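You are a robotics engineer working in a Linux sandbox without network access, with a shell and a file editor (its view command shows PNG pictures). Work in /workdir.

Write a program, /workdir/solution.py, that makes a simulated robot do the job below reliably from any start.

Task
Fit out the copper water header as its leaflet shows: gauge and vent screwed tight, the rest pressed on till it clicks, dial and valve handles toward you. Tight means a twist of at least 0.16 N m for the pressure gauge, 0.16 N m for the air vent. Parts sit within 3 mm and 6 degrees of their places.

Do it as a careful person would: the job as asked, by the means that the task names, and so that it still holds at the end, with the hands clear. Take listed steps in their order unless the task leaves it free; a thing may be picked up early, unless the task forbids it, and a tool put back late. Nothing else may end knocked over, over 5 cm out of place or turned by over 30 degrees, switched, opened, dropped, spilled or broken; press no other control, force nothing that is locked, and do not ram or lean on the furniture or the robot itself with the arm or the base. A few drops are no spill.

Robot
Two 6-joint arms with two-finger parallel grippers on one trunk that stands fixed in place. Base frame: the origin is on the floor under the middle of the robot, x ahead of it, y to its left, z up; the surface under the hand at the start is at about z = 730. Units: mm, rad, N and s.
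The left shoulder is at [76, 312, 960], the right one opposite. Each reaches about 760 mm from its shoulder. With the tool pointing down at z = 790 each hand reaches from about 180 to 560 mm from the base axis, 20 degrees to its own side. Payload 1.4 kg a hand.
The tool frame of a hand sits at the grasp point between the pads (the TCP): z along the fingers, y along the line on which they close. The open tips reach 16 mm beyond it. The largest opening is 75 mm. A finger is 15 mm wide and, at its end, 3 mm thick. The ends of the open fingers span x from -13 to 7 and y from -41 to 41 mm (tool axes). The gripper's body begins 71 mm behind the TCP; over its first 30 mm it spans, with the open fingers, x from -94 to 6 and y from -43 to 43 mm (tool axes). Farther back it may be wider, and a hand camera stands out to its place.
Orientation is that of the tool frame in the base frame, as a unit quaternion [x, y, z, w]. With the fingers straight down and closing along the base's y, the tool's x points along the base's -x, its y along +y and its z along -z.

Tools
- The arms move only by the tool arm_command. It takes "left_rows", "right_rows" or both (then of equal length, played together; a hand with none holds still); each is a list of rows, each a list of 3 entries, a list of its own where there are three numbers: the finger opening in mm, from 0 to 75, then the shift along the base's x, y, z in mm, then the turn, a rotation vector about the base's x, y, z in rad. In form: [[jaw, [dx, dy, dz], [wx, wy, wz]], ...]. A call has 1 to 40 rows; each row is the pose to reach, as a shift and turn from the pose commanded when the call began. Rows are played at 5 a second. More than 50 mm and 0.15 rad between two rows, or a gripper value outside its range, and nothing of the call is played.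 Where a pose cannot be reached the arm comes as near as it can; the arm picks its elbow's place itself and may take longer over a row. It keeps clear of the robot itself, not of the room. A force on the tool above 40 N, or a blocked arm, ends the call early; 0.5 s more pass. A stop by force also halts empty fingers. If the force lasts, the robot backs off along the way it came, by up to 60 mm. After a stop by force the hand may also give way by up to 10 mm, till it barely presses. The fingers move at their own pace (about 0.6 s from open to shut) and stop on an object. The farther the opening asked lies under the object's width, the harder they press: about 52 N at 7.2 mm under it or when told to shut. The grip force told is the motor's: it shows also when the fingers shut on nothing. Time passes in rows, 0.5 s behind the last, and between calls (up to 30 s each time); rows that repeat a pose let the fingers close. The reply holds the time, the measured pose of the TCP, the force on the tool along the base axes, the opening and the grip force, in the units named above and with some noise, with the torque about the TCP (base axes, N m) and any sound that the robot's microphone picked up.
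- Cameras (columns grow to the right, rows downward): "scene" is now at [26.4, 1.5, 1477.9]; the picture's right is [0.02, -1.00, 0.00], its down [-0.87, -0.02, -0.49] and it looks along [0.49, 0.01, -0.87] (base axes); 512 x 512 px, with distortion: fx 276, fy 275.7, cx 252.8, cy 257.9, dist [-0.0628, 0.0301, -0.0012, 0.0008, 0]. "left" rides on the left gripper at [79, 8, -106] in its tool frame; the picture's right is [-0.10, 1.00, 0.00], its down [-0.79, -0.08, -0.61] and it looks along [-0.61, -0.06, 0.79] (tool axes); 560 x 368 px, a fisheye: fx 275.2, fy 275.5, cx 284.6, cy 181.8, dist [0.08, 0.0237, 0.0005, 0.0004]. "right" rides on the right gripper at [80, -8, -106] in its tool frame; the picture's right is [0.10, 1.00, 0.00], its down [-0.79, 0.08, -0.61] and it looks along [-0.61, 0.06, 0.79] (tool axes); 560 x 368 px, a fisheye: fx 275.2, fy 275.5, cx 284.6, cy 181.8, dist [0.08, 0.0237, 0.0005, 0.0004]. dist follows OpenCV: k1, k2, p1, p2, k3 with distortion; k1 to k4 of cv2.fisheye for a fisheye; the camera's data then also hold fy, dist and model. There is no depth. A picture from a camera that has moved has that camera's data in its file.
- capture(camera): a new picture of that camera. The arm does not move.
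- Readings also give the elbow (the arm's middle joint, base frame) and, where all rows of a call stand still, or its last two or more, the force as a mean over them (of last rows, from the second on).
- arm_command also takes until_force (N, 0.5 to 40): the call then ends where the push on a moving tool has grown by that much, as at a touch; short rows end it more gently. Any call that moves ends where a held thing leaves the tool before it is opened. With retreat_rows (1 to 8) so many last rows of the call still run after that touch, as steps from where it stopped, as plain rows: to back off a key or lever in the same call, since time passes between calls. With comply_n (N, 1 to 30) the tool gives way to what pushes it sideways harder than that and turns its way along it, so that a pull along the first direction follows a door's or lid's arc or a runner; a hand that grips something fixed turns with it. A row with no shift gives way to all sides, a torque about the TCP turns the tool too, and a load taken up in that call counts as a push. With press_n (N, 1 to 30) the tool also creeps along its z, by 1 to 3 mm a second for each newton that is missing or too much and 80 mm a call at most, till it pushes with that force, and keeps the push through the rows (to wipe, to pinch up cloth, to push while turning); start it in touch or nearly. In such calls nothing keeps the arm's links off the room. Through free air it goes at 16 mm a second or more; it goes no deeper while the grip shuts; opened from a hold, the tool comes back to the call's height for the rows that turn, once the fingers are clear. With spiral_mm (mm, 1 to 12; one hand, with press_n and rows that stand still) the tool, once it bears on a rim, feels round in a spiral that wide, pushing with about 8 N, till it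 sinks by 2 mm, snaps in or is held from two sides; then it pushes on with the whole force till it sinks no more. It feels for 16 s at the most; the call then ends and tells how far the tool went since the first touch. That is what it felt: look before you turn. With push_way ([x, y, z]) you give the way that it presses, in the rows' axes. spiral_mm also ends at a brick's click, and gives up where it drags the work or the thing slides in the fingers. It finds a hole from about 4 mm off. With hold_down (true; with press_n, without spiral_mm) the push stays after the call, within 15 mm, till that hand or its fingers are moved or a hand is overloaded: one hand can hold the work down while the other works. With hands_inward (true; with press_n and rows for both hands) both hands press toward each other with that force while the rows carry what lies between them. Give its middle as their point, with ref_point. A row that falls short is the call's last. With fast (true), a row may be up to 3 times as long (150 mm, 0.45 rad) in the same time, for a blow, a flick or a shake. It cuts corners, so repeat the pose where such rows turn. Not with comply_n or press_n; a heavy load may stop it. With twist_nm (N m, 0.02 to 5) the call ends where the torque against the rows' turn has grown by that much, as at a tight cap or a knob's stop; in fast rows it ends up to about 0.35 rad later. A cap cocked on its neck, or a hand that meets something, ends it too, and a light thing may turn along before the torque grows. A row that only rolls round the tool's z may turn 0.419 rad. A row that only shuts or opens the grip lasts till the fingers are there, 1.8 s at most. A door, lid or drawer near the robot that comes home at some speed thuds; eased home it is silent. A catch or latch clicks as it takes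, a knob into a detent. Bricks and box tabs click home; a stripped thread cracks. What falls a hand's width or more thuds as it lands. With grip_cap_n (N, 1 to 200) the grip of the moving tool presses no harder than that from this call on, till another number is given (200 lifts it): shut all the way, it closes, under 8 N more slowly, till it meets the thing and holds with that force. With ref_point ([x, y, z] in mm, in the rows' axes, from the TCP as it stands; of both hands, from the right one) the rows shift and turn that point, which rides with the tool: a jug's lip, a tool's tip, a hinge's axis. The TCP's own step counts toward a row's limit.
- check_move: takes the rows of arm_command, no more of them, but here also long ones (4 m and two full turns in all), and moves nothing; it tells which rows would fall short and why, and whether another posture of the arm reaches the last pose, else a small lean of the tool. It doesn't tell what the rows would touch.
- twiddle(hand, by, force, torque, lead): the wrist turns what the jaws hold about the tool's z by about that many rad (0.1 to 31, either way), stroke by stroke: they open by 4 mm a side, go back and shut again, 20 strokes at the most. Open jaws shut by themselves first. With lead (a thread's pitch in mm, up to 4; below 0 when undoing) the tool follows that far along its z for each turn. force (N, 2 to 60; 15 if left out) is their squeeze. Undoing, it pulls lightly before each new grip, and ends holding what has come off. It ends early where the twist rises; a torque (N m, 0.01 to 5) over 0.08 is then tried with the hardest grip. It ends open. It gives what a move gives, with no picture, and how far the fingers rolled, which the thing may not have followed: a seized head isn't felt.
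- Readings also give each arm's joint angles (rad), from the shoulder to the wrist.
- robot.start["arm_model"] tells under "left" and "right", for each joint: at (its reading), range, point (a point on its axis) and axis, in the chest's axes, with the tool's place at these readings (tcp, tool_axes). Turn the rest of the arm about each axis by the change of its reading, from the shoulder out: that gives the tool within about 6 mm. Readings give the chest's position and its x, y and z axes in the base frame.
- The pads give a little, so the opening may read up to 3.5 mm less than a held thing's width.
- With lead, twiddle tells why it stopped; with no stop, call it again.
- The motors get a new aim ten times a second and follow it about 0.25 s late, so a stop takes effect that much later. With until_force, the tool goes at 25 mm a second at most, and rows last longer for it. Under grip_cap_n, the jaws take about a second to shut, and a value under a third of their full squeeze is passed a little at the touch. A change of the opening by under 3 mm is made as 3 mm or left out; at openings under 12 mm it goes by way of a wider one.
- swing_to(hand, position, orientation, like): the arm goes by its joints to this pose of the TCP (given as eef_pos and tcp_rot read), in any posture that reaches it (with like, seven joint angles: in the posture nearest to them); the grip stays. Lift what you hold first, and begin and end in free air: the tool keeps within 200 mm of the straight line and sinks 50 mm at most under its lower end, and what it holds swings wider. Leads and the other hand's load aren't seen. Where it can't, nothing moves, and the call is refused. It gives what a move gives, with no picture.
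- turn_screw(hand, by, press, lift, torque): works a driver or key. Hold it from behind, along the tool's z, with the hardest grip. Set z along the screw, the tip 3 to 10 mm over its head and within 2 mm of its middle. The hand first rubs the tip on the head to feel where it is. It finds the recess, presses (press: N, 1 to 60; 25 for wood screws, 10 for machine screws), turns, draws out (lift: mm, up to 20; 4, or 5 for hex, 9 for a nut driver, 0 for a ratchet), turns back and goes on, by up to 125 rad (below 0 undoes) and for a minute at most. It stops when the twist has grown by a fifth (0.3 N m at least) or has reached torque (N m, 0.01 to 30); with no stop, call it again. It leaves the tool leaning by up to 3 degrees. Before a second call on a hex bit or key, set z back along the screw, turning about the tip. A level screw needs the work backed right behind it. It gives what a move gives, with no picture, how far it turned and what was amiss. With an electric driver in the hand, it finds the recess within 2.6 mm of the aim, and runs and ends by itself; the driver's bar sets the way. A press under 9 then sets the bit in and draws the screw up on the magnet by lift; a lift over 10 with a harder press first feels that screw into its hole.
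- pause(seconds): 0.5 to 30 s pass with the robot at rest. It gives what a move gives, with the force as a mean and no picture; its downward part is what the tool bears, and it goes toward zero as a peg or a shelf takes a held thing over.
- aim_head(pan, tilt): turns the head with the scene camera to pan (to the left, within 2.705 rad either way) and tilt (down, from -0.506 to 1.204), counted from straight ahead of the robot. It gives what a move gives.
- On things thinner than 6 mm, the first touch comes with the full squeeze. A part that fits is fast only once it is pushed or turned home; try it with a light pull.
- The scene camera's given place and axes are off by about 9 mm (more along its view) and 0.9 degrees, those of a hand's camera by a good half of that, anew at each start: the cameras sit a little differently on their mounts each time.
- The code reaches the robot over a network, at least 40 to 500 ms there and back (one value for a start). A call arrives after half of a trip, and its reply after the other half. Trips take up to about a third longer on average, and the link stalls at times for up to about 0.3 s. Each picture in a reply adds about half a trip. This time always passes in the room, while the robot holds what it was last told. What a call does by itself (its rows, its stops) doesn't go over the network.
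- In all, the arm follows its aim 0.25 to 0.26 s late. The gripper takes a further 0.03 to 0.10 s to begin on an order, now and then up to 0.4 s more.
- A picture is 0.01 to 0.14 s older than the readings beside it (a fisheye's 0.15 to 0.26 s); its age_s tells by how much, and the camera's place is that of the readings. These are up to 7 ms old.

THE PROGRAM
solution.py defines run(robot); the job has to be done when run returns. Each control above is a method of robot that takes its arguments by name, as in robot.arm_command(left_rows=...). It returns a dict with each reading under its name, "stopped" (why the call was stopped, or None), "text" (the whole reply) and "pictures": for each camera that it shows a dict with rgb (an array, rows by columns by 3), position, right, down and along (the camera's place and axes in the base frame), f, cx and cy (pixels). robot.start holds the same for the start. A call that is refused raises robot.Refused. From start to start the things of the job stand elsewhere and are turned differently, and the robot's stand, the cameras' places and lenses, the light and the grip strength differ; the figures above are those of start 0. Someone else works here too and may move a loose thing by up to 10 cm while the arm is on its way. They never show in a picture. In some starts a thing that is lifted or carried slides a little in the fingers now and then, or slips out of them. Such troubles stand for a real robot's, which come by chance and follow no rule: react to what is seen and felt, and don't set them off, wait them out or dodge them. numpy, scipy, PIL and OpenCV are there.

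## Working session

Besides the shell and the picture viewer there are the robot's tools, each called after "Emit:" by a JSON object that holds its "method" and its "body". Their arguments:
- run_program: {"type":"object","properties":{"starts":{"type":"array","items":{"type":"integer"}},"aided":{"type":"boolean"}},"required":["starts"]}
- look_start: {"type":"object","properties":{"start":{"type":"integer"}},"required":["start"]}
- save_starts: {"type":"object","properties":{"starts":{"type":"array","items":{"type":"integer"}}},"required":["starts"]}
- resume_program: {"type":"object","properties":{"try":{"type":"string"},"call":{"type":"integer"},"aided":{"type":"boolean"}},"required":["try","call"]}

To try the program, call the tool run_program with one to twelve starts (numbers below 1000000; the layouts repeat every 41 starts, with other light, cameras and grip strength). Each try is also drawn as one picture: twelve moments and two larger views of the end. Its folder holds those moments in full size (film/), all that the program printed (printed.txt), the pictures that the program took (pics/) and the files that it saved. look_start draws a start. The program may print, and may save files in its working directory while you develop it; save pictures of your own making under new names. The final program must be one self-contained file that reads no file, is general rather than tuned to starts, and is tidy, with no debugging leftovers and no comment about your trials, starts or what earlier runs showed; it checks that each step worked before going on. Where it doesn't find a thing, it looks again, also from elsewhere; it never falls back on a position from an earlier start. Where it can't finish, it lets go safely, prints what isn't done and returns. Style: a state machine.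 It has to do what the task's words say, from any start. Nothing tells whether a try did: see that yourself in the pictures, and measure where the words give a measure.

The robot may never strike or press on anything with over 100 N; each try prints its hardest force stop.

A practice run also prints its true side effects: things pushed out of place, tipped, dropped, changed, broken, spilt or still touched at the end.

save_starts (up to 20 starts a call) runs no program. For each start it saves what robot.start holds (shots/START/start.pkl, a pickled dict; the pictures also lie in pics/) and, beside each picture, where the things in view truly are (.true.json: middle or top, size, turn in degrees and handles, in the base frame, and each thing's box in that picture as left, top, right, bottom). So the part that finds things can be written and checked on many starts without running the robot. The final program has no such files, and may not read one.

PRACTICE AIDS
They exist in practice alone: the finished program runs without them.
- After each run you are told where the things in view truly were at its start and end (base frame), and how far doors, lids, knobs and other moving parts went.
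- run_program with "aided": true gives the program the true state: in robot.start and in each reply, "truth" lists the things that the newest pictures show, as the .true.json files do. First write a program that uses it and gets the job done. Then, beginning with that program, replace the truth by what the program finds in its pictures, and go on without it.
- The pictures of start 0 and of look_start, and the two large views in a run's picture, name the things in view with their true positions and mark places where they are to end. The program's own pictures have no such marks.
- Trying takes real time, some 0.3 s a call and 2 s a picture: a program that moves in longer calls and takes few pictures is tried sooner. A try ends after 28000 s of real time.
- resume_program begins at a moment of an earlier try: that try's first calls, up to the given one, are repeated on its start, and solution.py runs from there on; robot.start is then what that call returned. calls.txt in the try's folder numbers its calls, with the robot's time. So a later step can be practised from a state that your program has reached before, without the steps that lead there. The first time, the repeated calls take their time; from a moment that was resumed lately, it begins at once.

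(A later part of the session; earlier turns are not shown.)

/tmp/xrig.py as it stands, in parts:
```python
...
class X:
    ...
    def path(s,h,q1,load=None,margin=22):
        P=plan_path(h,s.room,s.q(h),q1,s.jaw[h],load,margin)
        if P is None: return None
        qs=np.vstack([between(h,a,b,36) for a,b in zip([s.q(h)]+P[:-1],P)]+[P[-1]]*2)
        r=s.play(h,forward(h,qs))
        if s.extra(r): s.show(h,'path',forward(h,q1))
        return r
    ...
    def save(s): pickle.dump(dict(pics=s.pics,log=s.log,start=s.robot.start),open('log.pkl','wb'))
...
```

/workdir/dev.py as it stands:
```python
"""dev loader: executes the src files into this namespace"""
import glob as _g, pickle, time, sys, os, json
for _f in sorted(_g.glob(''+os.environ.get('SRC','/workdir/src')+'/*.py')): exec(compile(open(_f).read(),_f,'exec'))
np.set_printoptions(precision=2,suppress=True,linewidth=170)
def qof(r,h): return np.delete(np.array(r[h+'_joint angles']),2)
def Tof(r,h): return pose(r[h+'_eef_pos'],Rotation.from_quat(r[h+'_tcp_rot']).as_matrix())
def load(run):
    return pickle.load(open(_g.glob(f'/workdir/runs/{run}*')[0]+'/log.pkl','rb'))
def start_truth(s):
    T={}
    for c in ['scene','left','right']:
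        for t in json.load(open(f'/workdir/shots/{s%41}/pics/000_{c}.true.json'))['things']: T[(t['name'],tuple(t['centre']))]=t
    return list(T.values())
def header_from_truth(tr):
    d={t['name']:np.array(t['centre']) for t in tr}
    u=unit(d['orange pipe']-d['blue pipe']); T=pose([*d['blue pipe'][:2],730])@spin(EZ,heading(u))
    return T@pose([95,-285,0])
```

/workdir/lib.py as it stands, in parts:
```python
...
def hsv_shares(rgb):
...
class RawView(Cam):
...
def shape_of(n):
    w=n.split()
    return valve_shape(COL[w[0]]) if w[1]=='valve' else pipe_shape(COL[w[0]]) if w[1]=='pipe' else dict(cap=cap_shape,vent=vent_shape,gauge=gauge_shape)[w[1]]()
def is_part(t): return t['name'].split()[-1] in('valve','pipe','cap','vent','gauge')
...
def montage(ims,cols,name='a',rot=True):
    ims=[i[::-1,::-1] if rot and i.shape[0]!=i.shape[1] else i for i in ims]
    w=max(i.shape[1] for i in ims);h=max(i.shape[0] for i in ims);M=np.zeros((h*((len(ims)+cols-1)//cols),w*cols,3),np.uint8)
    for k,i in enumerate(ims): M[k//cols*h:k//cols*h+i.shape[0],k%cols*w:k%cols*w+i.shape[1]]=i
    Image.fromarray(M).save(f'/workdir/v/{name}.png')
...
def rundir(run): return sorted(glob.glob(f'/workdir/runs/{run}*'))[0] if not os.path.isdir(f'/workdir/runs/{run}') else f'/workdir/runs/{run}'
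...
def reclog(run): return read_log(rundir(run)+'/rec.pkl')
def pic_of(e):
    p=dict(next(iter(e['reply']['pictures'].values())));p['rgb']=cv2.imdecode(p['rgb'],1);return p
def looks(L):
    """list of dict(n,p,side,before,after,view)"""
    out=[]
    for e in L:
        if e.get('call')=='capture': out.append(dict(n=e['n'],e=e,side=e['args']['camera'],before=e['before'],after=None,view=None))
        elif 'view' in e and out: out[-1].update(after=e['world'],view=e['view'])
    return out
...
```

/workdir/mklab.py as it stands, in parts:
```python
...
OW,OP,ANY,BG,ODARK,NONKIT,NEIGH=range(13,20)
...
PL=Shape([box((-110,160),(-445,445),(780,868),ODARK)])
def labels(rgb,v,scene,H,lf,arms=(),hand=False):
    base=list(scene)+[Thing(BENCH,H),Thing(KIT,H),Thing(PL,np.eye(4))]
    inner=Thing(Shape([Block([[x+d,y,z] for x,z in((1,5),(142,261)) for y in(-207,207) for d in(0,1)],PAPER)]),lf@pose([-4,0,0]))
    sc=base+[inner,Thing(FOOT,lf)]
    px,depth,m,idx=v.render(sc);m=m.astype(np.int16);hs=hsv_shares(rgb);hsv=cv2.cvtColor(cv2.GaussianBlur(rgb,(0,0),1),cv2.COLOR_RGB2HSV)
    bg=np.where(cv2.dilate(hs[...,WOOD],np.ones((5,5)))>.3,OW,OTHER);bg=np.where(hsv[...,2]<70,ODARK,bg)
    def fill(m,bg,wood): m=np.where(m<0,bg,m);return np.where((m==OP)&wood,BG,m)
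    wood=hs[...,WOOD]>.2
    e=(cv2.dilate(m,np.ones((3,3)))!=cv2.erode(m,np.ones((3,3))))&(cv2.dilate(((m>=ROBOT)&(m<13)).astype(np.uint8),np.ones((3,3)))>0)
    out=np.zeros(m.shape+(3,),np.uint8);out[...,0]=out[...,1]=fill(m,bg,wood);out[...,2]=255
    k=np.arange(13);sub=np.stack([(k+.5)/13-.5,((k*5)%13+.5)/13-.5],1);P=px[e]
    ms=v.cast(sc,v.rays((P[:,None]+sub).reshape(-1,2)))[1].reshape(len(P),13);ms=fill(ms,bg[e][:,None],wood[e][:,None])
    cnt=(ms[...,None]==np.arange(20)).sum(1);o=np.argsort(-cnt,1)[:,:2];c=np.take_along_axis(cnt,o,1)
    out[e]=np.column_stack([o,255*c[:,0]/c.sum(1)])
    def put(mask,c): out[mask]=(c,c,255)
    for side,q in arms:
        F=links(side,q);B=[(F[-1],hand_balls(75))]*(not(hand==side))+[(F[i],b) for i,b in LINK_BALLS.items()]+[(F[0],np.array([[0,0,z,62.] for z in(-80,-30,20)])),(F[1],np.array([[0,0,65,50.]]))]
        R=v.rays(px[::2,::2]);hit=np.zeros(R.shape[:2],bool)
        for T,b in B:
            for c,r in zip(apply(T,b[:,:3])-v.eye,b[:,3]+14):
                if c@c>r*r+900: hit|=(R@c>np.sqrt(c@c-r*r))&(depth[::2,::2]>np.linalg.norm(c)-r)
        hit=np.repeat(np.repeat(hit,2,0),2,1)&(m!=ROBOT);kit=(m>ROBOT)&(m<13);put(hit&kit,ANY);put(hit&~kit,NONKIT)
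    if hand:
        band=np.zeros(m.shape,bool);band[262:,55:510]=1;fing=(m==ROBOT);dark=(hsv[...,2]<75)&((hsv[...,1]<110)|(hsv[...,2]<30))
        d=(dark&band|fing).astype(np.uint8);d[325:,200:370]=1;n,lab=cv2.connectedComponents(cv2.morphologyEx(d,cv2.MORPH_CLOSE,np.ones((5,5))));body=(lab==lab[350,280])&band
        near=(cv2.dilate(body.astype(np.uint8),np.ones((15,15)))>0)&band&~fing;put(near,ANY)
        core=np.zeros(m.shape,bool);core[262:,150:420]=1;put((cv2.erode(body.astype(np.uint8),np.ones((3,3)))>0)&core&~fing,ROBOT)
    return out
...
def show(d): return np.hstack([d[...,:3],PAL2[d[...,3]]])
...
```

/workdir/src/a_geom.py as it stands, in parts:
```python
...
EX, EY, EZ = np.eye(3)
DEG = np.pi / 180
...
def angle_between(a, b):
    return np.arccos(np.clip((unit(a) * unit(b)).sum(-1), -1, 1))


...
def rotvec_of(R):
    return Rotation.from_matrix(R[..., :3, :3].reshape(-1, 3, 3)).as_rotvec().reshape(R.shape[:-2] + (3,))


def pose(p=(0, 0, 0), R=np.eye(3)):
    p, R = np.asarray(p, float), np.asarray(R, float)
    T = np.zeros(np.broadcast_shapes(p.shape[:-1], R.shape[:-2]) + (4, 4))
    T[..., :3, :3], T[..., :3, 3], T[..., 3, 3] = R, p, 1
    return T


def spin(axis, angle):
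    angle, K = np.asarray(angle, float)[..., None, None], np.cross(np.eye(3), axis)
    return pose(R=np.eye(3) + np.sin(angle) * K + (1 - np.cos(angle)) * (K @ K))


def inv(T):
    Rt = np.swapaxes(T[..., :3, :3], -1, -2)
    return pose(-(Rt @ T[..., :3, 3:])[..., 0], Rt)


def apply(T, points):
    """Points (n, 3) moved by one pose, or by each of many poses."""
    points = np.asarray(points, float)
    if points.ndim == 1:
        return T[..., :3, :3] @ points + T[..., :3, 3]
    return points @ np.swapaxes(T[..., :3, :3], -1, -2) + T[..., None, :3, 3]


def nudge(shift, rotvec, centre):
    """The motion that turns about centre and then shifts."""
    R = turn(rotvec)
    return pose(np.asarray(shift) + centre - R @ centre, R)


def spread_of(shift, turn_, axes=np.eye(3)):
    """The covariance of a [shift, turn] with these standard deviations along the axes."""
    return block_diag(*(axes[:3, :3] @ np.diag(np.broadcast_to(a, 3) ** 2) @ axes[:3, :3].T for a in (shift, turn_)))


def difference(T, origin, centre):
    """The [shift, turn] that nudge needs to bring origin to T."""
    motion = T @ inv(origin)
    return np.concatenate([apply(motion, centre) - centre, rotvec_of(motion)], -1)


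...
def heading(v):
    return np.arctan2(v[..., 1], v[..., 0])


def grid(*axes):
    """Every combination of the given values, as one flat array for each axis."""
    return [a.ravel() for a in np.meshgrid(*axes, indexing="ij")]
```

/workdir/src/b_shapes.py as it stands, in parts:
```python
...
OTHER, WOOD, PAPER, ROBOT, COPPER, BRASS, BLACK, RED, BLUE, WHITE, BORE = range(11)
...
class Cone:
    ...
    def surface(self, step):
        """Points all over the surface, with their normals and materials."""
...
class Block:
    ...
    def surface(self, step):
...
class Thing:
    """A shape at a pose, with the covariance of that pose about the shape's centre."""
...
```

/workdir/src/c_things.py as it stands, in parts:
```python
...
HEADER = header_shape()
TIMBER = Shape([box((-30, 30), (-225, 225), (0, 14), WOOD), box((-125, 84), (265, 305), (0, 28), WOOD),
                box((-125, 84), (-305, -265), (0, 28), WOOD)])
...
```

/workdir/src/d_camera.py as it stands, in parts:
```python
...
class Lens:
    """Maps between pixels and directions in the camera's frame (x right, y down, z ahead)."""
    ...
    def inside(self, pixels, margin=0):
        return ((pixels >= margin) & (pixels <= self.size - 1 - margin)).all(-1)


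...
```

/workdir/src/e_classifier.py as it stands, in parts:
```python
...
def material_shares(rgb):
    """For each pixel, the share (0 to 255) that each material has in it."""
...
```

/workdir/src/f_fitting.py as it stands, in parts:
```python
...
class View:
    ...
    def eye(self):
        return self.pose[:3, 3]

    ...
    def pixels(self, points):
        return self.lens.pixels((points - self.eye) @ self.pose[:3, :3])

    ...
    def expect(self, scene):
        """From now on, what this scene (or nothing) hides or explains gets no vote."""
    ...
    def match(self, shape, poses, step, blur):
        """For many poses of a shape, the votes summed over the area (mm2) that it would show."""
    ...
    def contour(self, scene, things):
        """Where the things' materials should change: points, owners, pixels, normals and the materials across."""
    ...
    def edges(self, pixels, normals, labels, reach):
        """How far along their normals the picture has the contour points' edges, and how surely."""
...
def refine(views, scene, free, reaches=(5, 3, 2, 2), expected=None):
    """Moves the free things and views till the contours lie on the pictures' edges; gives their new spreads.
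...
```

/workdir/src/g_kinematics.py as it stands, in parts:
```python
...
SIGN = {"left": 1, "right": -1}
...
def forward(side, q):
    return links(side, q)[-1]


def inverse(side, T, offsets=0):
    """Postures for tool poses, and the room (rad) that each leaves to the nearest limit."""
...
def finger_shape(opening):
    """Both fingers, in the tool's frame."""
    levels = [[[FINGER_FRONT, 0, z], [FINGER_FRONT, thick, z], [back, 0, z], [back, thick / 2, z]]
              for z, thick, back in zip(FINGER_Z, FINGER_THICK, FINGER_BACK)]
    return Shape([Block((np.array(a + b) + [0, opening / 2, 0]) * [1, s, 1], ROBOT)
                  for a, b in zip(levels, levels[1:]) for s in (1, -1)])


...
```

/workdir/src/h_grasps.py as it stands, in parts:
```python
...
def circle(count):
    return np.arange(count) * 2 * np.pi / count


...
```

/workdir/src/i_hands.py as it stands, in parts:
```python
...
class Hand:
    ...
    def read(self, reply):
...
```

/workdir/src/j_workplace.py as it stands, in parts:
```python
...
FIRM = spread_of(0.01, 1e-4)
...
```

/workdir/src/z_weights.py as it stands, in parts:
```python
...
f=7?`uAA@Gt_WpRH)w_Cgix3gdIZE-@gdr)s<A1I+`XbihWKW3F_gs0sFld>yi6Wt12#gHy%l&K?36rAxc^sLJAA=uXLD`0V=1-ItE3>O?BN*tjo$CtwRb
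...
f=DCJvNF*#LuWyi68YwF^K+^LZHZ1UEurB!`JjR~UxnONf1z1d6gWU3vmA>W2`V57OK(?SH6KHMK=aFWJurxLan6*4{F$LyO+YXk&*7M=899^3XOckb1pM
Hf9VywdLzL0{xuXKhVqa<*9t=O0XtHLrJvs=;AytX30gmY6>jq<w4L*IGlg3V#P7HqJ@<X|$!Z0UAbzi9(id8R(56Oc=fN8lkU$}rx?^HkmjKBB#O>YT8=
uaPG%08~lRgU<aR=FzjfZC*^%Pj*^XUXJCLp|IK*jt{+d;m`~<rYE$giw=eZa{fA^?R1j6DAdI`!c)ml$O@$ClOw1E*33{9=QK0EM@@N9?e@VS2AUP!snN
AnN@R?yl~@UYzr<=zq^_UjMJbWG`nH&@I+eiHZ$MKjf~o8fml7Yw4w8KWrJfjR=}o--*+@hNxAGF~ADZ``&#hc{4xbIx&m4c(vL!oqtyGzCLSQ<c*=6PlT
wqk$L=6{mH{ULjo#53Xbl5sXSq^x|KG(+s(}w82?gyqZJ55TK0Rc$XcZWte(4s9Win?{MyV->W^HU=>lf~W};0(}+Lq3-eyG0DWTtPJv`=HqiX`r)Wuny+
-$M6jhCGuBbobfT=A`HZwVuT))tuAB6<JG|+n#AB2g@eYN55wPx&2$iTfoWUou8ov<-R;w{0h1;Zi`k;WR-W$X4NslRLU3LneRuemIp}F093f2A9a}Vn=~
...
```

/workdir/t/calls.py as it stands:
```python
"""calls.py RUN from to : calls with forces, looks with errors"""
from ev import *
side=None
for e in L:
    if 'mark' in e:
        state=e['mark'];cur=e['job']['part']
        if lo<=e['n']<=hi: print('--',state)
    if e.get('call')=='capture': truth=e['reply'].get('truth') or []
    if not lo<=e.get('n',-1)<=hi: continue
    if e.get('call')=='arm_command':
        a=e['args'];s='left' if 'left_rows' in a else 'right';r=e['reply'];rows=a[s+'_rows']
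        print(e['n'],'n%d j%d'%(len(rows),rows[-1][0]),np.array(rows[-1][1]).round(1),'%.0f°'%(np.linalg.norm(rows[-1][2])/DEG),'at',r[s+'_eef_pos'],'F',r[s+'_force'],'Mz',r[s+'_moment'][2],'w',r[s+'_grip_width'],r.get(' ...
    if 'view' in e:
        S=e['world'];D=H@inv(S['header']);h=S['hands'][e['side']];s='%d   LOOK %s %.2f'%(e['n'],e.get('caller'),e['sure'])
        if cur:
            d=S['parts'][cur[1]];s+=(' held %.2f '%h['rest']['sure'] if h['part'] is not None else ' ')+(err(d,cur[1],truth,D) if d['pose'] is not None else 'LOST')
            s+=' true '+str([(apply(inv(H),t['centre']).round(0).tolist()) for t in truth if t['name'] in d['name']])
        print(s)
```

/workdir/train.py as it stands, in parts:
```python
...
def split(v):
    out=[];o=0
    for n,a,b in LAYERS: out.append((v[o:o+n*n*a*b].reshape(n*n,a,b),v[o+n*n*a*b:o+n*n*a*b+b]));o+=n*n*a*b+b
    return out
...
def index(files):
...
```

```bash
cd /workdir && cat > lab2.py <<'E'
"""lab2.py RUN... : label the hand pictures of aided runs -> data/RUN_n.npy"""
from mklab import *
def key(t): return (t['name'],tuple(t['centre']),t['tilt'],t['yaw'])
def midof(t): return np.array([5,0,32.] if 'valve' in t['name'] else [0,0,t['size'][2]/2])
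def cands(t):
    c=np.array(t['centre']);Fix=spin(EZ,-np.pi/2)
    if t['tilt']==0: return (pose(c)@spin(EZ,t['yaw']*DEG)@Fix@pose(-midof(t)))[None]
    ro=np.arange(0,360,3.)*DEG;R=spin(EY,t['tilt']*DEG)@spin(EZ,ro);R=spin(EZ,t['yaw']*DEG-heading(R[:,:3,0]))@R
    if t['tilt']>75 and t['tilt']<105:
        a,r=grid(circle(60),circle(24 if t['name'].split()[-1] in('valve','gauge') else 1));R=np.vstack([R,spin(EZ,a)@spin(EY,t['tilt']*DEG)@spin(EZ,r)])
    return pose(c)@R@Fix@pose(-midof(t))
class NV(View):
    def __init__(s,p,T,riders):
        s.lens=Lens(p);s.pose=T;s.riders=riders;S=material_shares(p['rgb']).astype(np.int16);hs=(hsv_shares(p['rgb'])*255).astype(np.int16)
        S[...,BLACK]+=S[...,ROBOT];S[...,ROBOT]=0;S[...,WHITE]=np.maximum(S[...,WHITE],hs[...,WHITE]*.6);s.shares=np.clip(S,0,255).astype(np.uint8);s.expect([])
def good(v,scene,th):
    _,_,px,n,lb=v.contour(scene,[th]);o,w=v.edges(px,n,lb,2);k=w>.3
    return ((np.abs(o[k])<.8).sum()+1)/(k.sum()+2),k.sum(),len(px)
def main(run,show_=False):
    rd=rundir(run);name=os.path.basename(rd);st=int(rd.split('start')[1]);L=reclog(run);H=header_from_truth(start_truth(st));K=[k for k in looks(L) if k['view'] is not None and k['side']!='scene']
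    known={};fits={};prev=None;t0=time.time();n=0;ims=[];bad=0
    for t in start_truth(st):
        if is_part(t): known[t['name'],sum(k[0]==t['name'] for k in known)]=t
    for k in K:
        tr=[t for t in k['e']['reply'].get('truth') or [] if is_part(t)];used=set()
        for t in sorted(tr,key=lambda t:min([np.linalg.norm(np.array(t['centre'])-u['centre']) for kk,u in known.items() if kk[0]==t['name']]+[1e9])):
            ks=[kk for kk in known if kk[0]==t['name'] and kk not in used]
            kk=min(ks,key=lambda kk:np.linalg.norm(np.array(t['centre'])-known[kk]['centre'])) if ks else (t['name'],1);known[kk]=t;used.add(kk)
        S=k['after'];D=H@inv(S['header']);C=D@k['view'];h=S['hands'][k['side']];hr=h['rest']
        sig=(C,hr['width'],h['part'])
        if prev and prev[2]==sig[2] and abs(prev[1]-sig[1])<4 and np.linalg.norm(prev[0][:3,3]-C[:3,3])<9 and np.linalg.norm(rotvec_of(inv(prev[0])@C))<4*DEG: continue
        prev=sig
        if only and not only[0]<=k['n']<=only[1]: continue
        p=pic_of(k['e']);v=RawView(p,C,spread_of(1.5,.5*DEG),h['fingers'][0][:3,3]);v.riders=[Thing(finger_shape(round(hr['width'],1)),h['fingers'][0])]
        m=np.zeros(p['rgb'].shape[:2],np.uint8);m[275:,100:460]=1;v.mask=m;nv=None
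        hdr=Thing(HEADER,H,FIRM);things=[];info=[]
        for kk,t in known.items():
            if not v.lens.inside(v.pixels(np.array(t['centre'],float)),-90) or np.linalg.norm(t['centre']-v.eye)>900: continue
            shape=shape_of(t['name']);f=fits.get(key(t));dist=np.linalg.norm(t['centre']-v.eye)
            if f and (f[1]>.7 and f[2]<1.6*dist or kk not in used): T=f[0];new=False
            else:
                T=cands(t);new=True
                own=[D@d['pose'] for d in S['parts'] if d['pose'] is not None and t['name'] in d['name']]
                own=[P for P in own if np.linalg.norm(apply(P,midof(t))-t['centre'])<3 and abs(angle_between(P[:3,2],EZ)/DEG-t['tilt'])<3]
                if len(T)>1:
                    nv=nv or NV(p,C,v.riders);T=np.vstack([T,*[P[None] for P in own+([f[0]] if f else [])]]);s=nv.match(shape,T,3.5,1);s[len(s)-len(own)-bool(f):]*=1.03 if len(own)+bool(f) else 1;T=T[s.argmax()]
                else: T=T[0]
            th=Thing(shape,T,spread_of(.8,(1 if t['tilt']==0 else 3)*DEG) if new else spread_of(.3,.5*DEG));things.append(th);info.append((kk,t,new,dist))
        scene=[hdr,Thing(TIMBER,H)]+things
        near=[th for th,i in zip(things,info) if i[0] in used and (i[2] or i[3]<260)]
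        refine([v],scene,[v]+near,(4,3,2,2))
        g=good(v,scene,hdr);gs=[good(v,scene,th) for th in things]
        tot=sum(a[0]*a[1] for a in gs+[g])/(sum(a[1] for a in gs+[g])+1)
        if g[1]>60 and g[0]<.55 or tot<.55: bad+=1;print(' skip',k['n'],'%.2f %.2f'%(g[0],tot));continue
        for th,(kk,t,new,dist),a in zip(things,info,gs):
            if new and a[1]>25 and a[0]>fits.get(key(t),(0,0,0))[1]-.1: fits[key(t)]=(th.pose,a[0],dist)
        lab=labels(p['rgb'],v,scene,H,D@S['leaflet'],[(s,S['hands'][s]['rest']['q']) for s in SIGN],k['side'],things)
        for th,(kk,t,new,dist),a in zip(things,info,gs):
            if a[1]>15 and a[0]<.55 or kk not in used and dist<400:
                q=np.vstack([v.pixels(apply(th.pose,th.shape.surface(6)[0]))]).astype(np.int32);mm=np.zeros(m.shape,np.uint8);cv2.fillConvexPoly(mm,cv2.convexHull(np.clip(q,-500,1500)),1)
                lab[(cv2.dilate(mm,np.ones((15,15)))>0)&((lab[...,0]!=ROBOT)|(a[0]<.55))]=(ANY,ANY,255)
        d=np.dstack([p['rgb'],lab]);n+=1
        if show_: ims.append(show(d)[::-1,::-1])
        else: np.save(f'data/{name}_{k["n"]}.npy',d)
    print(name,n,'of',len(K),'bad',bad,'%.0fs'%(time.time()-t0),flush=True)
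    if show_: montage(ims[:8],2,'l',False)
only=None
if sys.argv[1]=='show': only=int(sys.argv[3]),int(sys.argv[4]);main(sys.argv[2],True)
else:
    for r in sys.argv[1:]: main(r)
E
python - <<'E'
s=open('/workdir/mklab.py').read()
s=s.replace("def labels(rgb,v,scene,H,lf,arms=(),hand=False):","def labels(rgb,v,scene,H,lf,arms=(),hand=False,parts=()):")
s=s.replace("near=(cv2.dilate(body.astype(np.uint8),np.ones((15,15)))>0)&band&~fing;put(near,ANY)","own=cv2.dilate(np.isin(idx,[sc.index(t) for t in parts]).astype(np.uint8),np.ones((5,5)))>0\n        near=(cv2.dilate(body.astype(np.uint8),np.ones((15,15)))>0)&band&~fing;put(near,ANY)")
s=s.replace("&core&~fing,ROBOT)","&core&~fing&~own,ROBOT)")
open('/workdir/mklab.py','w').write(s)
E
./py lab2.py show 035_start21 15 110
```

```text
 skip 27 0.50 0.53
035_start21 14 of 215 bad 1 18s
```

View /workdir/v/l.png

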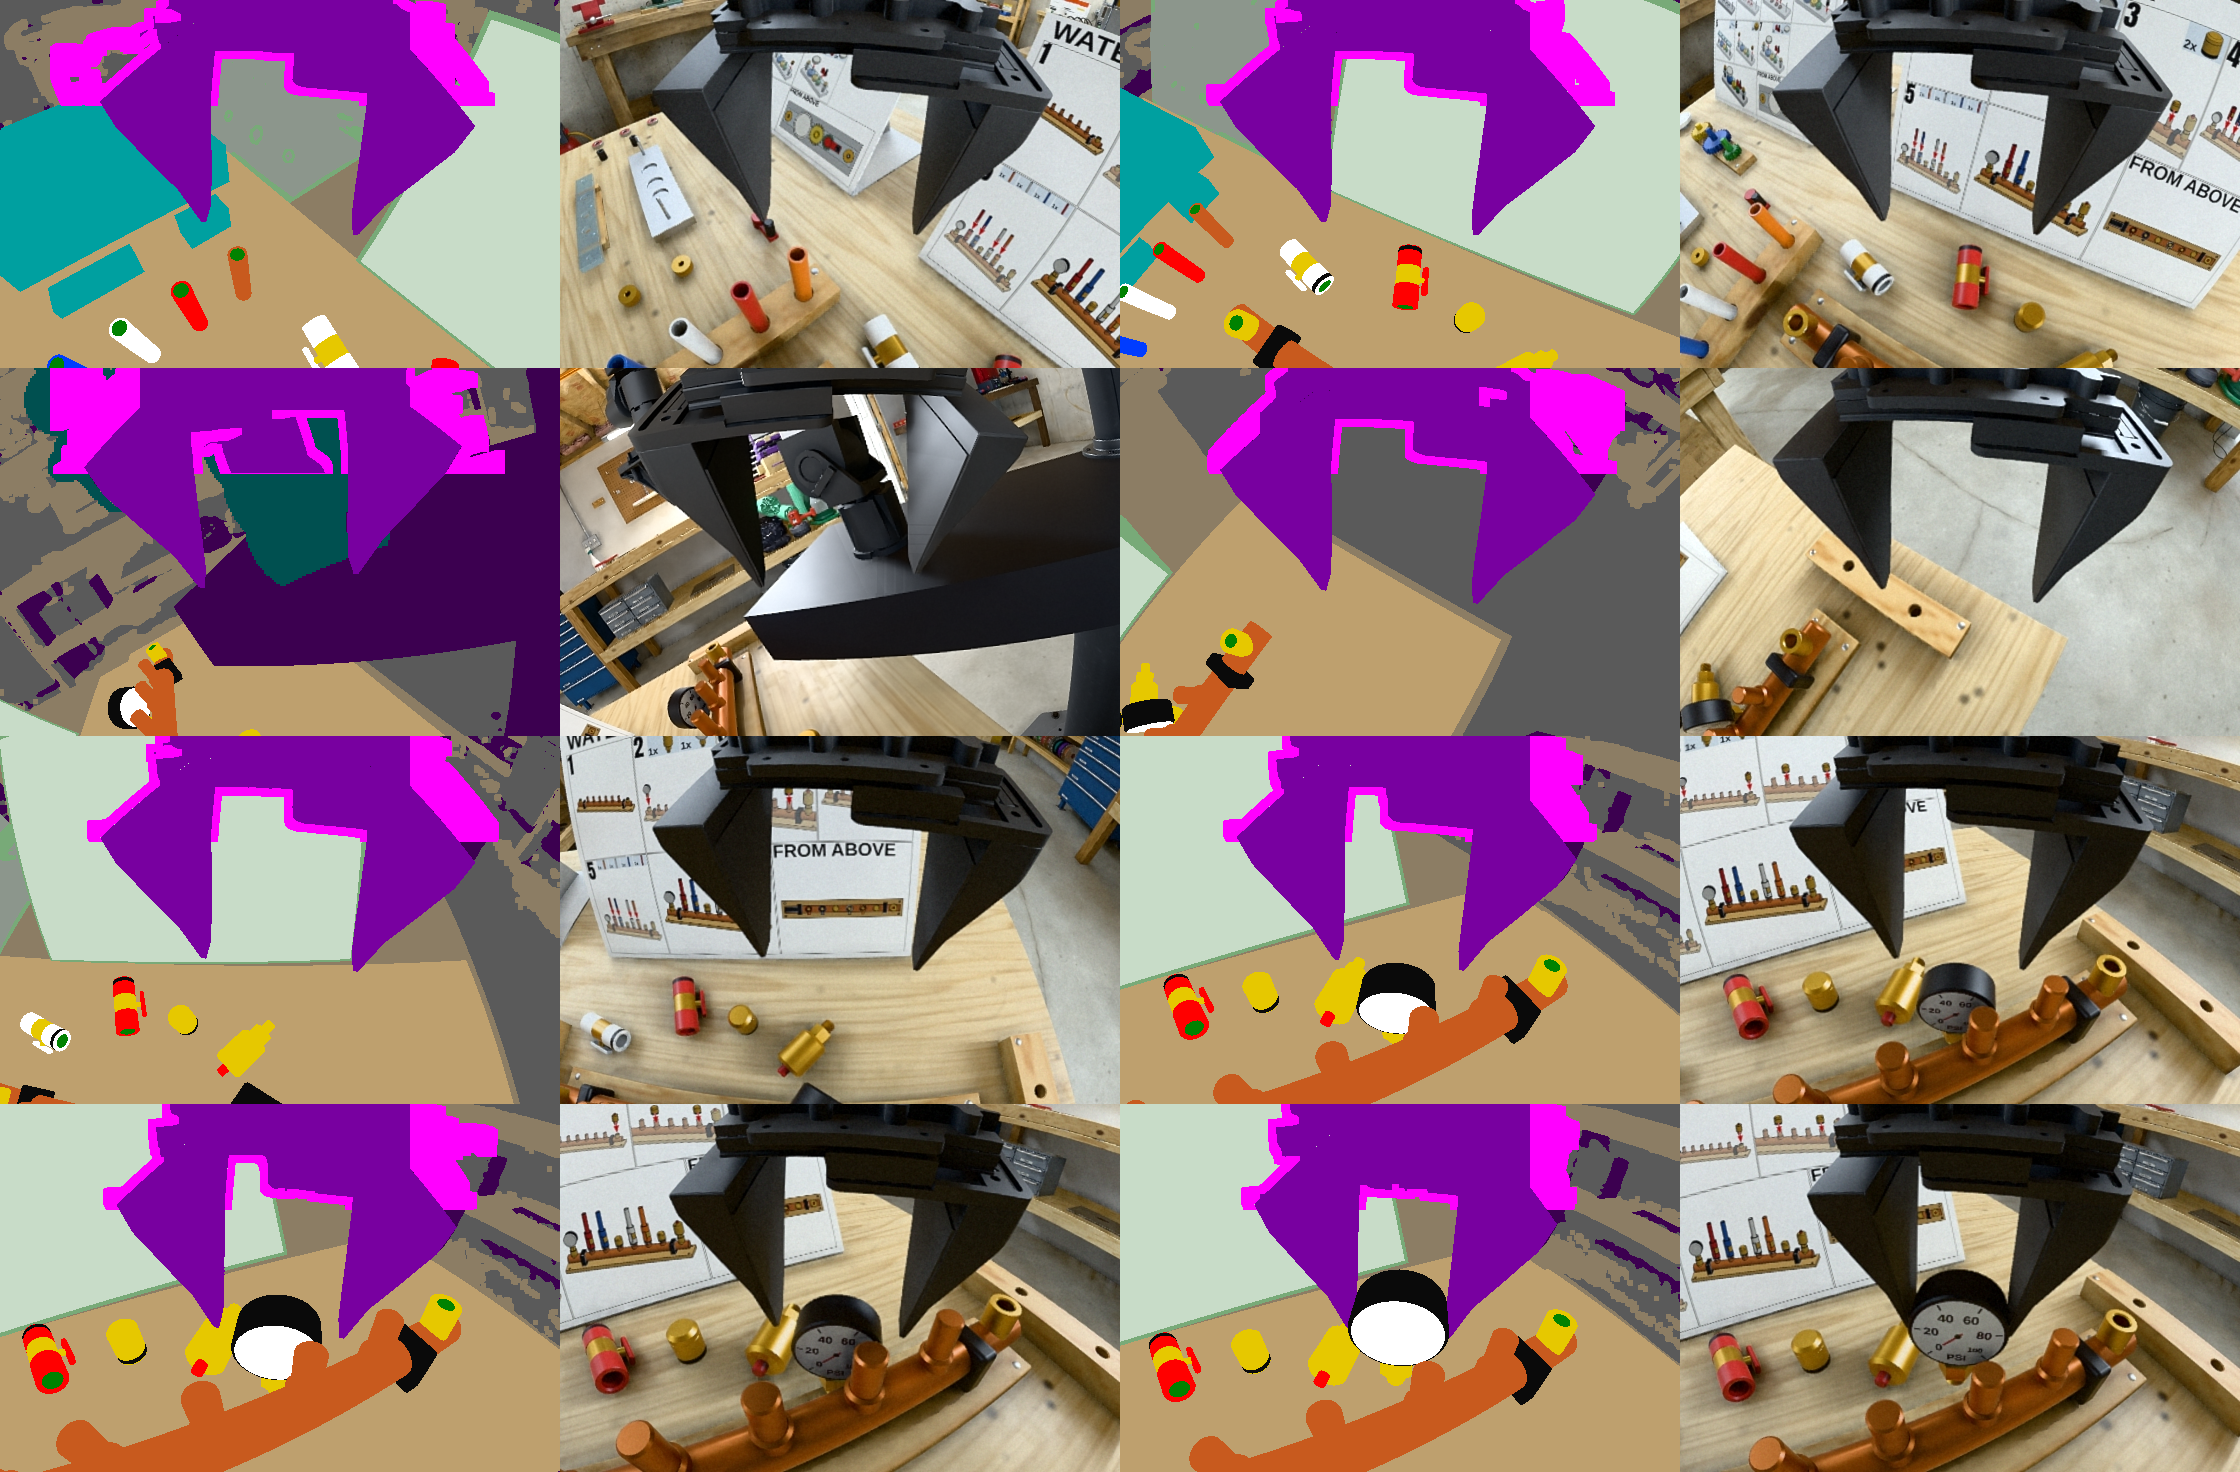

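```bash
cd /workdir && (./py lab2.py 034_start30 035_start0 035_start21 035_start23 035_start26 > lab2a.txt 2>&1 &) ; (./py lab2.py 035_start1 035_start10 035_start29 035_start3 > lab2b.txt 2>&1 &) ; sleep 1; ./py t/calls.py 035_start3 880 925 | cut -c1-190
```

```text
880 n2 j0 [ 0.9 -1.3  1.8] 0° at [459.7, -148.8, 941.2] F [-5.7, 6.5, -1.7] Mz -0.01 w 15.0  
881 n2 j0 [-1.9  1.3 -1.3] 0° at [456.7, -147.1, 937.5] F [2.8, -2.0, 1.3] Mz -0.05 w 15.0  
882   LOOK bring 0.75 held 0.93 [-1.36  1.51 -1.05] tilt 1.8/2.0 foot 125 true [[1.0, -75.0, 171.0]]
883 n2 j0 [ 0.7 -1.9  3.2] 2° at [456.8, -149.7, 941.1] F [2.0, -1.6, 0.1] Mz 0.0 w 15.0  
884 n2 j0 [ 0.7  1.1 -0.5] 0° at [457.9, -148.4, 940.8] F [4.8, -5.4, 0.6] Mz 0.03 w 15.0  
885   LOOK bring 0.79 held 0.90 [-0.26  0.47 -0.17] tilt 0.8/0.0 foot 128 true [[1.0, -77.0, 173.0]]
886 n2 j0 [ 0.  0. -4.] 0° at [458.4, -149.3, 939.1] F [-2.3, 3.0, -0.3] Mz 0.01 w 15.0  
887 n2 j0 [-0.5  0.8 -4. ] 0° at [457.8, -148.8, 935.4] F [2.5, -2.0, 1.8] Mz 0.0 w 15.0  
888 n2 j0 [-0.2  0.5 -4. ] 0° at [458.3, -150.2, 934.6] F [-3.5, 2.9, 1.8] Mz -0.03 w 15.0  
889   LOOK set_on 0.77 held 0.92 [-1.6   1.2   0.42] tilt 1.3/1.0 foot 124 true [[3.0, -79.0, 169.0]]
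890 n2 j0 [ 1.1 -0.8  2.5] 1° at [459.2, -150.5, 934.9] F [0.6, -0.9, 2.5] Mz -0.01 w 15.0  
891 n3 j0 [0.  0.1 6. ] 0° at [458.9, -148.6, 937.0] F [-0.9, 0.2, -0.9] Mz 0.03 w 15.0  
892   LOOK set_on 0.76 held 0.89 [-0.35  0.42 -0.44] tilt 1.3/0.0 foot 125 true [[2.0, -78.0, 170.0]]
893 n2 j0 [-2.2  3.2  3.3] 1° at [456.0, -146.2, 941.3] F [-1.2, 0.7, -1.0] Mz -0.01 w 15.0  
894 n2 j0 [ 0.4  0.9 -1. ] 1° at [456.4, -145.8, 942.5] F [-1.7, 3.1, -0.5] Mz -0.02 w 15.0  
895 n2 j0 [-0.2  0.5 -2.3] 0° at [455.8, -144.4, 938.9] F [-1.5, 1.1, -1.4] Mz 0.05 w 15.0  
896 n2 j0 [ 0.4 -0.9  1.2] 0° at [456.7, -144.4, 940.7] F [-3.1, 2.6, -1.4] Mz 0.0 w 15.0  
897 n2 j0 [-0.6 -0.9 -0.6] 0° at [455.7, -145.4, 940.3] F [0.4, -0.8, 0.9] Mz -0.01 w 15.0  
898   LOOK bring 0.74 held 0.84 [-0.31  0.8  -0.42] tilt 0.0/1.0 foot 129 true [[-1.0, -74.0, 174.0]]
899 n2 j0 [-0.  0. -4.] 0° at [455.0, -145.0, 935.5] F [0.7, -0.4, 0.5] Mz -0.04 w 15.0  
900 n2 j0 [ 0.5 -0.2 -4. ] 0° at [457.4, -146.3, 933.0] F [0.8, -0.9, 0.8] Mz 0.03 w 15.0  
901 n2 j0 [-1.2  0.9 -4. ] 0° at [457.3, -145.8, 929.6] F [1.8, -2.5, 0.9] Mz 0.0 w 15.0  
902   LOOK set_on 0.74 held 0.89 [-0.27  0.15 -0.4 ] tilt 1.0/0.0 foot 118 true [[0.0, -75.0, 163.0]]
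-- PRESS
903 n2 j0 [ 0. -0. -4.] 0° at [456.9, -145.9, 926.3] F [0.5, -1.0, 1.5] Mz -0.01 w 15.0  
904 n2 j0 [-0.  0. -4.] 0° at [456.9, -146.0, 922.0] F [0.2, -0.7, 0.9] Mz 0.02 w 15.0  
905 n2 j0 [ 0. -0. -4.] 0° at [457.3, -146.1, 917.6] F [-1.7, 1.4, -0.9] Mz 0.04 w 15.0  
906 n2 j0 [ 0.  0. -4.] 0° at [457.5, -145.5, 915.4] F [1.4, -1.0, 1.5] Mz 0.02 w 15.0  
907 n2 j0 [ 0.  0. -4.] 0° at [457.5, -146.2, 913.5] F [0.9, -0.5, 6.4] Mz 0.01 w 15.0  
908 n2 j0 [ 0. -0. -4.] 0° at [457.3, -146.1, 912.4] F [-0.5, -0.6, 11.0] Mz -0.03 w 15.0  
909 n2 j0 [ 0. -0. -4.] 0° at [457.0, -146.1, 911.5] F [-1.7, 1.3, 13.1] Mz -0.01 w 15.0  
910 n2 j0 [ 0.  0. -4.] 0° at [457.5, -145.9, 910.3] F [-7.2, 6.4, 16.5] Mz -0.01 w 15.0  
911 n2 j0 [ 0. -0. -4.] 0° at [458.5, -147.4, 909.9] F [-6.3, 7.3, 18.6] Mz 0.01 w 15.0  
912 n2 j0 [ 0.  0. -4.] 0° at [459.8, -148.7, 908.7] F [-8.2, 8.4, 21.5] Mz 0.03 w 15.0  
913 n2 j0 [ 0.  0. -4.] 0° at [460.5, -149.7, 907.9] F [-8.1, 8.4, 24.6] Mz 0.03 w 15.0  
914 n2 j0 [ 0.  0. -2.] 0° at [461.8, -151.9, 907.7] F [-10.9, 10.2, 21.8] Mz 0.14 w 14.6  
915 n2 j0 [ 0.  0. -4.] 0° at [461.7, -152.1, 904.2] F [-11.4, 10.6, 23.6] Mz 0.13 w 14.6  
916 n2 j0 [ 0.  0. -4.] 0° at [462.1, -151.6, 899.9] F [-13.4, 13.5, 24.2] Mz 0.07 w 14.6  
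917 n2 j0 [ 0.  0. -2.] 0° at [462.3, -151.9, 898.7] F [-11.3, 13.1, 26.7] Mz 0.0 w 14.6  
918 n2 j0 [ 0. -0. -2.] 0° at [462.1, -152.1, 898.2] F [-11.3, 12.6, 27.4] Mz -0.03 w 14.6  
919 n5 j0 [ 6.8 -5.5 27. ] 4° at [463.1, -152.7, 907.6] F [-4.8, 5.4, 9.5] Mz 0.01 w 14.6  
920   LOOK press 0.64 held 0.50 [ 2.16 -2.09 -4.64] tilt 5.0/6.0 foot 103 true [[4.0, -79.0, 148.0]]
921 n3 j0 [ 1.  -0.6  9.4] 1° at [463.4, -152.1, 909.3] F [-1.4, 1.7, 0.4] Mz 0.02 w 14.6  
922 n2 j28 [0. 0. 0.] 0° at [462.4, -151.6, 906.9] F [-0.1, 0.5, 0.6] Mz -0.02 w 28.6  
923 n5 j28 [-13.4  14.1  40.6] 0° at [449.8, -138.1, 943.8] F [0.5, -1.1, -0.1] Mz -0.03 w 28.6  
924   LOOK let_go 0.68 [ 3.95 -3.93 -5.66] tilt 5.5/2.0 foot 103 true [[2.0, -77.0, 149.0]]
-- CHOOSE
-- SEEK
925 n11 j75 [-56.4  14.4 -42.1] 52° at [392.9, -123.0, 904.6] F [1.2, -1.1, 0.5] Mz -0.06 w 75.1  
```

```bash
cd /workdir && cat > t/jn.py <<'E'
from lib import *
def jac(side,q):
    T=forward(side,q);return np.stack([difference(forward(side,q+1e-5*e),T,T[:3,3])/1e-5 for e in np.eye(6)],1)
def series(run):
    L=reclog(run);aim={};out=[];state=''
    for e in L:
        if 'mark' in e:
            state=e['mark']
            for s,h in e['world']['hands'].items(): aim[s]=h['rest']['aim']
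        if e.get('call')=='arm_command':
            a=e['args'];s='left' if 'left_rows' in a else 'right';r=e['reply'];row=a[s+'_rows'][-1]
            rd=pose(r[s+'_eef_pos'],forward(s,qof(r,s))[:3,:3]);A=nudge(row[1],row[2],aim[s][:3,3])@aim[s]
            stopped=r['stopped'] or any('out of reach' in k for k in r);aim[s]=rd if stopped else A
            q=inverse(s,rd)[0];J=jac(s,q);W=np.r_[np.array(r[s+'_force'])/1000,r[s+'_moment']]
            out.append(dict(n=e['n'],s=s,q=q,qj=qof(r,s),qc=inverse(s,aim[s])[0],tau=J.T@W,stopped=bool(stopped),state=state,rows=len(a[s+'_rows']),jaw=row[0],t=r['time_s'],F=np.array(r[s+'_force']),M=np.array(r[s+'_moment'])))
    return out
if __name__=='__main__':
    S=series(sys.argv[1])
    for d in S:
        if int(sys.argv[2])<=d['n']<=int(sys.argv[3]): print(d['n'],d['rows'],'%.1f'%d['t'],'q',(d['q']*1000).round(0).astype(int),'lag',((d['q']-d['qc'])*1000).round(0).astype(int),'tau',d['tau'].round(2))
E
./py t/jn.py 035_start3 874 923
```

```text
874 2 1682.0 q [ 841  753 1123  441 1581   45] lag [ -1 -20  45 -34   2   0] tau [ 0.4   0.07  0.57  0.53 -0.14  0.03]
875 2 1683.3 q [ 840  762 1101  458 1571   44] lag [ -4 -13  28 -18  -7  -3] tau [-0.42  0.58  1.11  0.83  0.11 -0.05]
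876 2 1684.6 q [ 842  756 1127  439 1582   46] lag [ -4 -12  34 -22  -5  -3] tau [ 0.13  0.89  1.16  0.73 -0.05 -0.02]
878 2 1686.8 q [ 843  773 1075  482 1581   45] lag [ -4 -17  38 -30  -4  -6] tau [-0.31  0.69  1.37  1.05  0.1  -0.05]
879 2 1688.1 q [ 844  773 1084  488 1581   45] lag [ -4 -20  48 -32  -4  -9] tau [ 0.13 -0.14 -0.55 -0.47 -0.03  0.  ]
880 2 1689.5 q [ 842  788 1047  507 1581   49] lag [ -5  -8  22 -16  -5  -8] tau [-0.03  1.11  2.41  1.93 -0.   -0.02]
881 2 1690.7 q [ 844  779 1074  497 1580   53] lag [ -5  -5  21 -11  -6  -2] tau [-0.41 -0.83 -1.22 -0.86  0.06 -0.03]
883 2 1693.0 q [ 849  759 1110  450 1587   52] lag [-3 -3 15 -6 -4 -2] tau [-0.26 -0.08 -0.54 -0.48  0.07 -0.01]
884 2 1694.3 q [ 845  752 1129  432 1585   52] lag [ -4  -8  27 -19  -5  -2] tau [-0.03 -0.41 -1.69 -1.42  0.03  0.02]
886 2 1696.6 q [ 846  754 1132  422 1587   52] lag [ -3  -6  17 -14  -3  -2] tau [-0.17  0.25  0.92  0.77  0.07 -0.03]
887 2 1697.9 q [ 846  749 1159  397 1585   52] lag [ -3 -10  26 -25  -4  -2] tau [-0.33 -1.06 -1.35 -0.82  0.09 -0.01]
888 2 1699.1 q [ 847  757 1146  404 1588   53] lag [ -1  -5   5 -12  -1  -1] tau [ 0.45 -0.91  0.28  0.62 -0.14  0.01]
890 2 1701.8 q [ 846  754 1155  390 1585   52] lag [ -2  -3   9 -14  -3  -1] tau [ 0.1  -1.36 -1.12 -0.46 -0.05  0.02]
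891 3 1703.2 q [ 844  756 1137  418 1584   51] lag [-3  1 10 -7 -4 -2] tau [ 0.29  0.53  0.51  0.27 -0.05  0.03]
893 2 1705.5 q [ 845  749 1123  453 1585   52] lag [ -1  -6  23 -21  -1  -1] tau [ 0.27  0.58  0.65  0.38 -0.09  0.02]
894 2 1706.8 q [ 844  755 1104  473 1586   53] lag [  0  -7  17 -16   2   2] tau [-0.45  0.29  0.86  0.69  0.12 -0.06]
895 2 1708.0 q [ 842  757 1109  474 1581   50] lag [  0  -5  15 -10   1   1] tau [ 0.18  0.78  0.87  0.5  -0.04  0.06]
896 2 1709.2 q [ 841  755 1109  472 1580   47] lag [-3 -6 14 -6 -2 -2] tau [ 0.35  0.86  1.37  0.97 -0.07 -0.01]
897 2 1710.4 q [ 843  755 1112  468 1580   49] lag [-3 -7 14 -6 -4 -2] tau [ 0.15 -0.54 -0.55 -0.31 -0.04  0.  ]
899 2 1712.6 q [ 844  756 1126  457 1581   50] lag [-2 -6 15 -3 -4 -2] tau [-0.11 -0.26 -0.32 -0.18  0.02 -0.05]
900 2 1713.8 q [ 842  757 1143  425 1579   48] lag [ -4  -8  18 -18  -5  -3] tau [-0.03 -0.45 -0.53 -0.3   0.01  0.04]
901 2 1715.1 q [ 841  756 1157  411 1578   49] lag [ -5  -8  19 -24  -7  -2] tau [ 0.19 -0.63 -1.06 -0.75 -0.02 -0.02]
903 2 1717.7 q [ 842  757 1169  399 1580   49] lag [ -4  -9  18 -22  -6  -2] tau [ 0.18 -0.91 -0.85 -0.44 -0.08  0.04]
904 2 1719.0 q [ 842  761 1179  386 1580   49] lag [ -4  -8  17 -21  -5  -2] tau [ 0.17 -0.57 -0.53 -0.28 -0.03  0.02]
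905 2 1720.2 q [ 842  767 1185  376 1581   50] lag [ -4  -4  11 -17  -4  -1] tau [ 0.16  0.62  0.87  0.56 -0.04  0.05]
906 2 1721.5 q [ 841  765 1198  363 1578   49] lag [ -6  -8  12 -16  -7  -2] tau [-0.25 -0.96 -1.01 -0.57  0.07  0.01]
907 2 1722.7 q [ 842  765 1209  347 1581   50] lag [ -4 -11  12 -17  -4  -1] tau [-0.21 -3.51 -2.53 -0.9   0.07 -0.01]
908 2 1724.0 q [ 842  763 1219  336 1579   48] lag [ -4 -17  12 -15  -6  -3] tau [ 0.49 -5.92 -3.93 -1.19 -0.14  0.01]
909 2 1725.2 q [ 842  761 1227  328 1580   49] lag [ -4 -22   9  -9  -5  -2] tau [ 0.25 -6.9  -4.11 -0.95 -0.1   0.04]
910 2 1726.4 q [ 842  762 1231  322 1581   50] lag [ -5 -24   3  -1  -4  -1] tau [ 0.68 -8.38 -3.54  0.11 -0.19  0.03]
911 2 1727.6 q [ 842  761 1242  299 1581   50] lag [ -4 -29   5 -11  -4  -1] tau [-0.1  -9.58 -4.35 -0.21  0.04 -0.02]
912 2 1728.9 q [ 842  766 1241  290 1579   48] lag [ -5 -28  -6  -7  -6  -3] tau [  0.29 -11.13  -4.96  -0.22  -0.08   0.04]
913 2 1730.2 q [ 842  764 1254  268 1580   49] lag [ -4 -34  -2 -16  -5  -2] tau [  0.25 -12.96  -6.24  -0.77  -0.05   0.03]
914 2 1731.4 q [ 844  769 1253  254 1584   50] lag [ -2 -32  -7 -23  -1  -1] tau [  0.69 -12.    -5.18  -0.59   0.1   -0.1 ]
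915 2 1732.6 q [ 845  772 1261  243 1588   51] lag [ -1 -33  -7 -22   3   0] tau [  0.77 -12.84  -5.56  -0.62   0.11  -0.14]
916 2 1733.8 q [ 844  777 1270  230 1587   51] lag [ -2 -33  -6 -22   2   0] tau [  0.55 -12.98  -4.92  -0.11   0.02  -0.06]
917 2 1735.1 q [ 844  780 1270  227 1587   51] lag [ -2 -32 -10 -18   2   1] tau [ -0.16 -14.45  -6.24  -0.73  -0.02   0.08]
918 2 1736.3 q [ 845  780 1273  224 1588   52] lag [ -2 -35 -11 -15   3   1] tau [  0.07 -14.86  -6.6   -0.91  -0.13   0.11]
919 5 1738.3 q [ 845  759 1287  205 1592   54] lag [  0 -21  14 -18   4   2] tau [-0.01 -5.24 -2.13 -0.22 -0.04  0.08]
921 3 1741.5 q [ 844  750 1302  189 1591   55] lag [ -1  -9  15 -16  -1   1] tau [-0.07 -0.26  0.24  0.21 -0.03  0.08]
922 2 1742.9 q [ 845  750 1308  186 1595   56] lag [  0  -8  21 -19   2   2] tau [-0.14 -0.33 -0.14 -0.02  0.01 -0.  ]
923 5 1744.8 q [ 847  641 1341  264 1595   54] lag [  0  -1  22 -25   2  -1] tau [ 0.24  0.02 -0.24 -0.21 -0.08 -0.  ]
```

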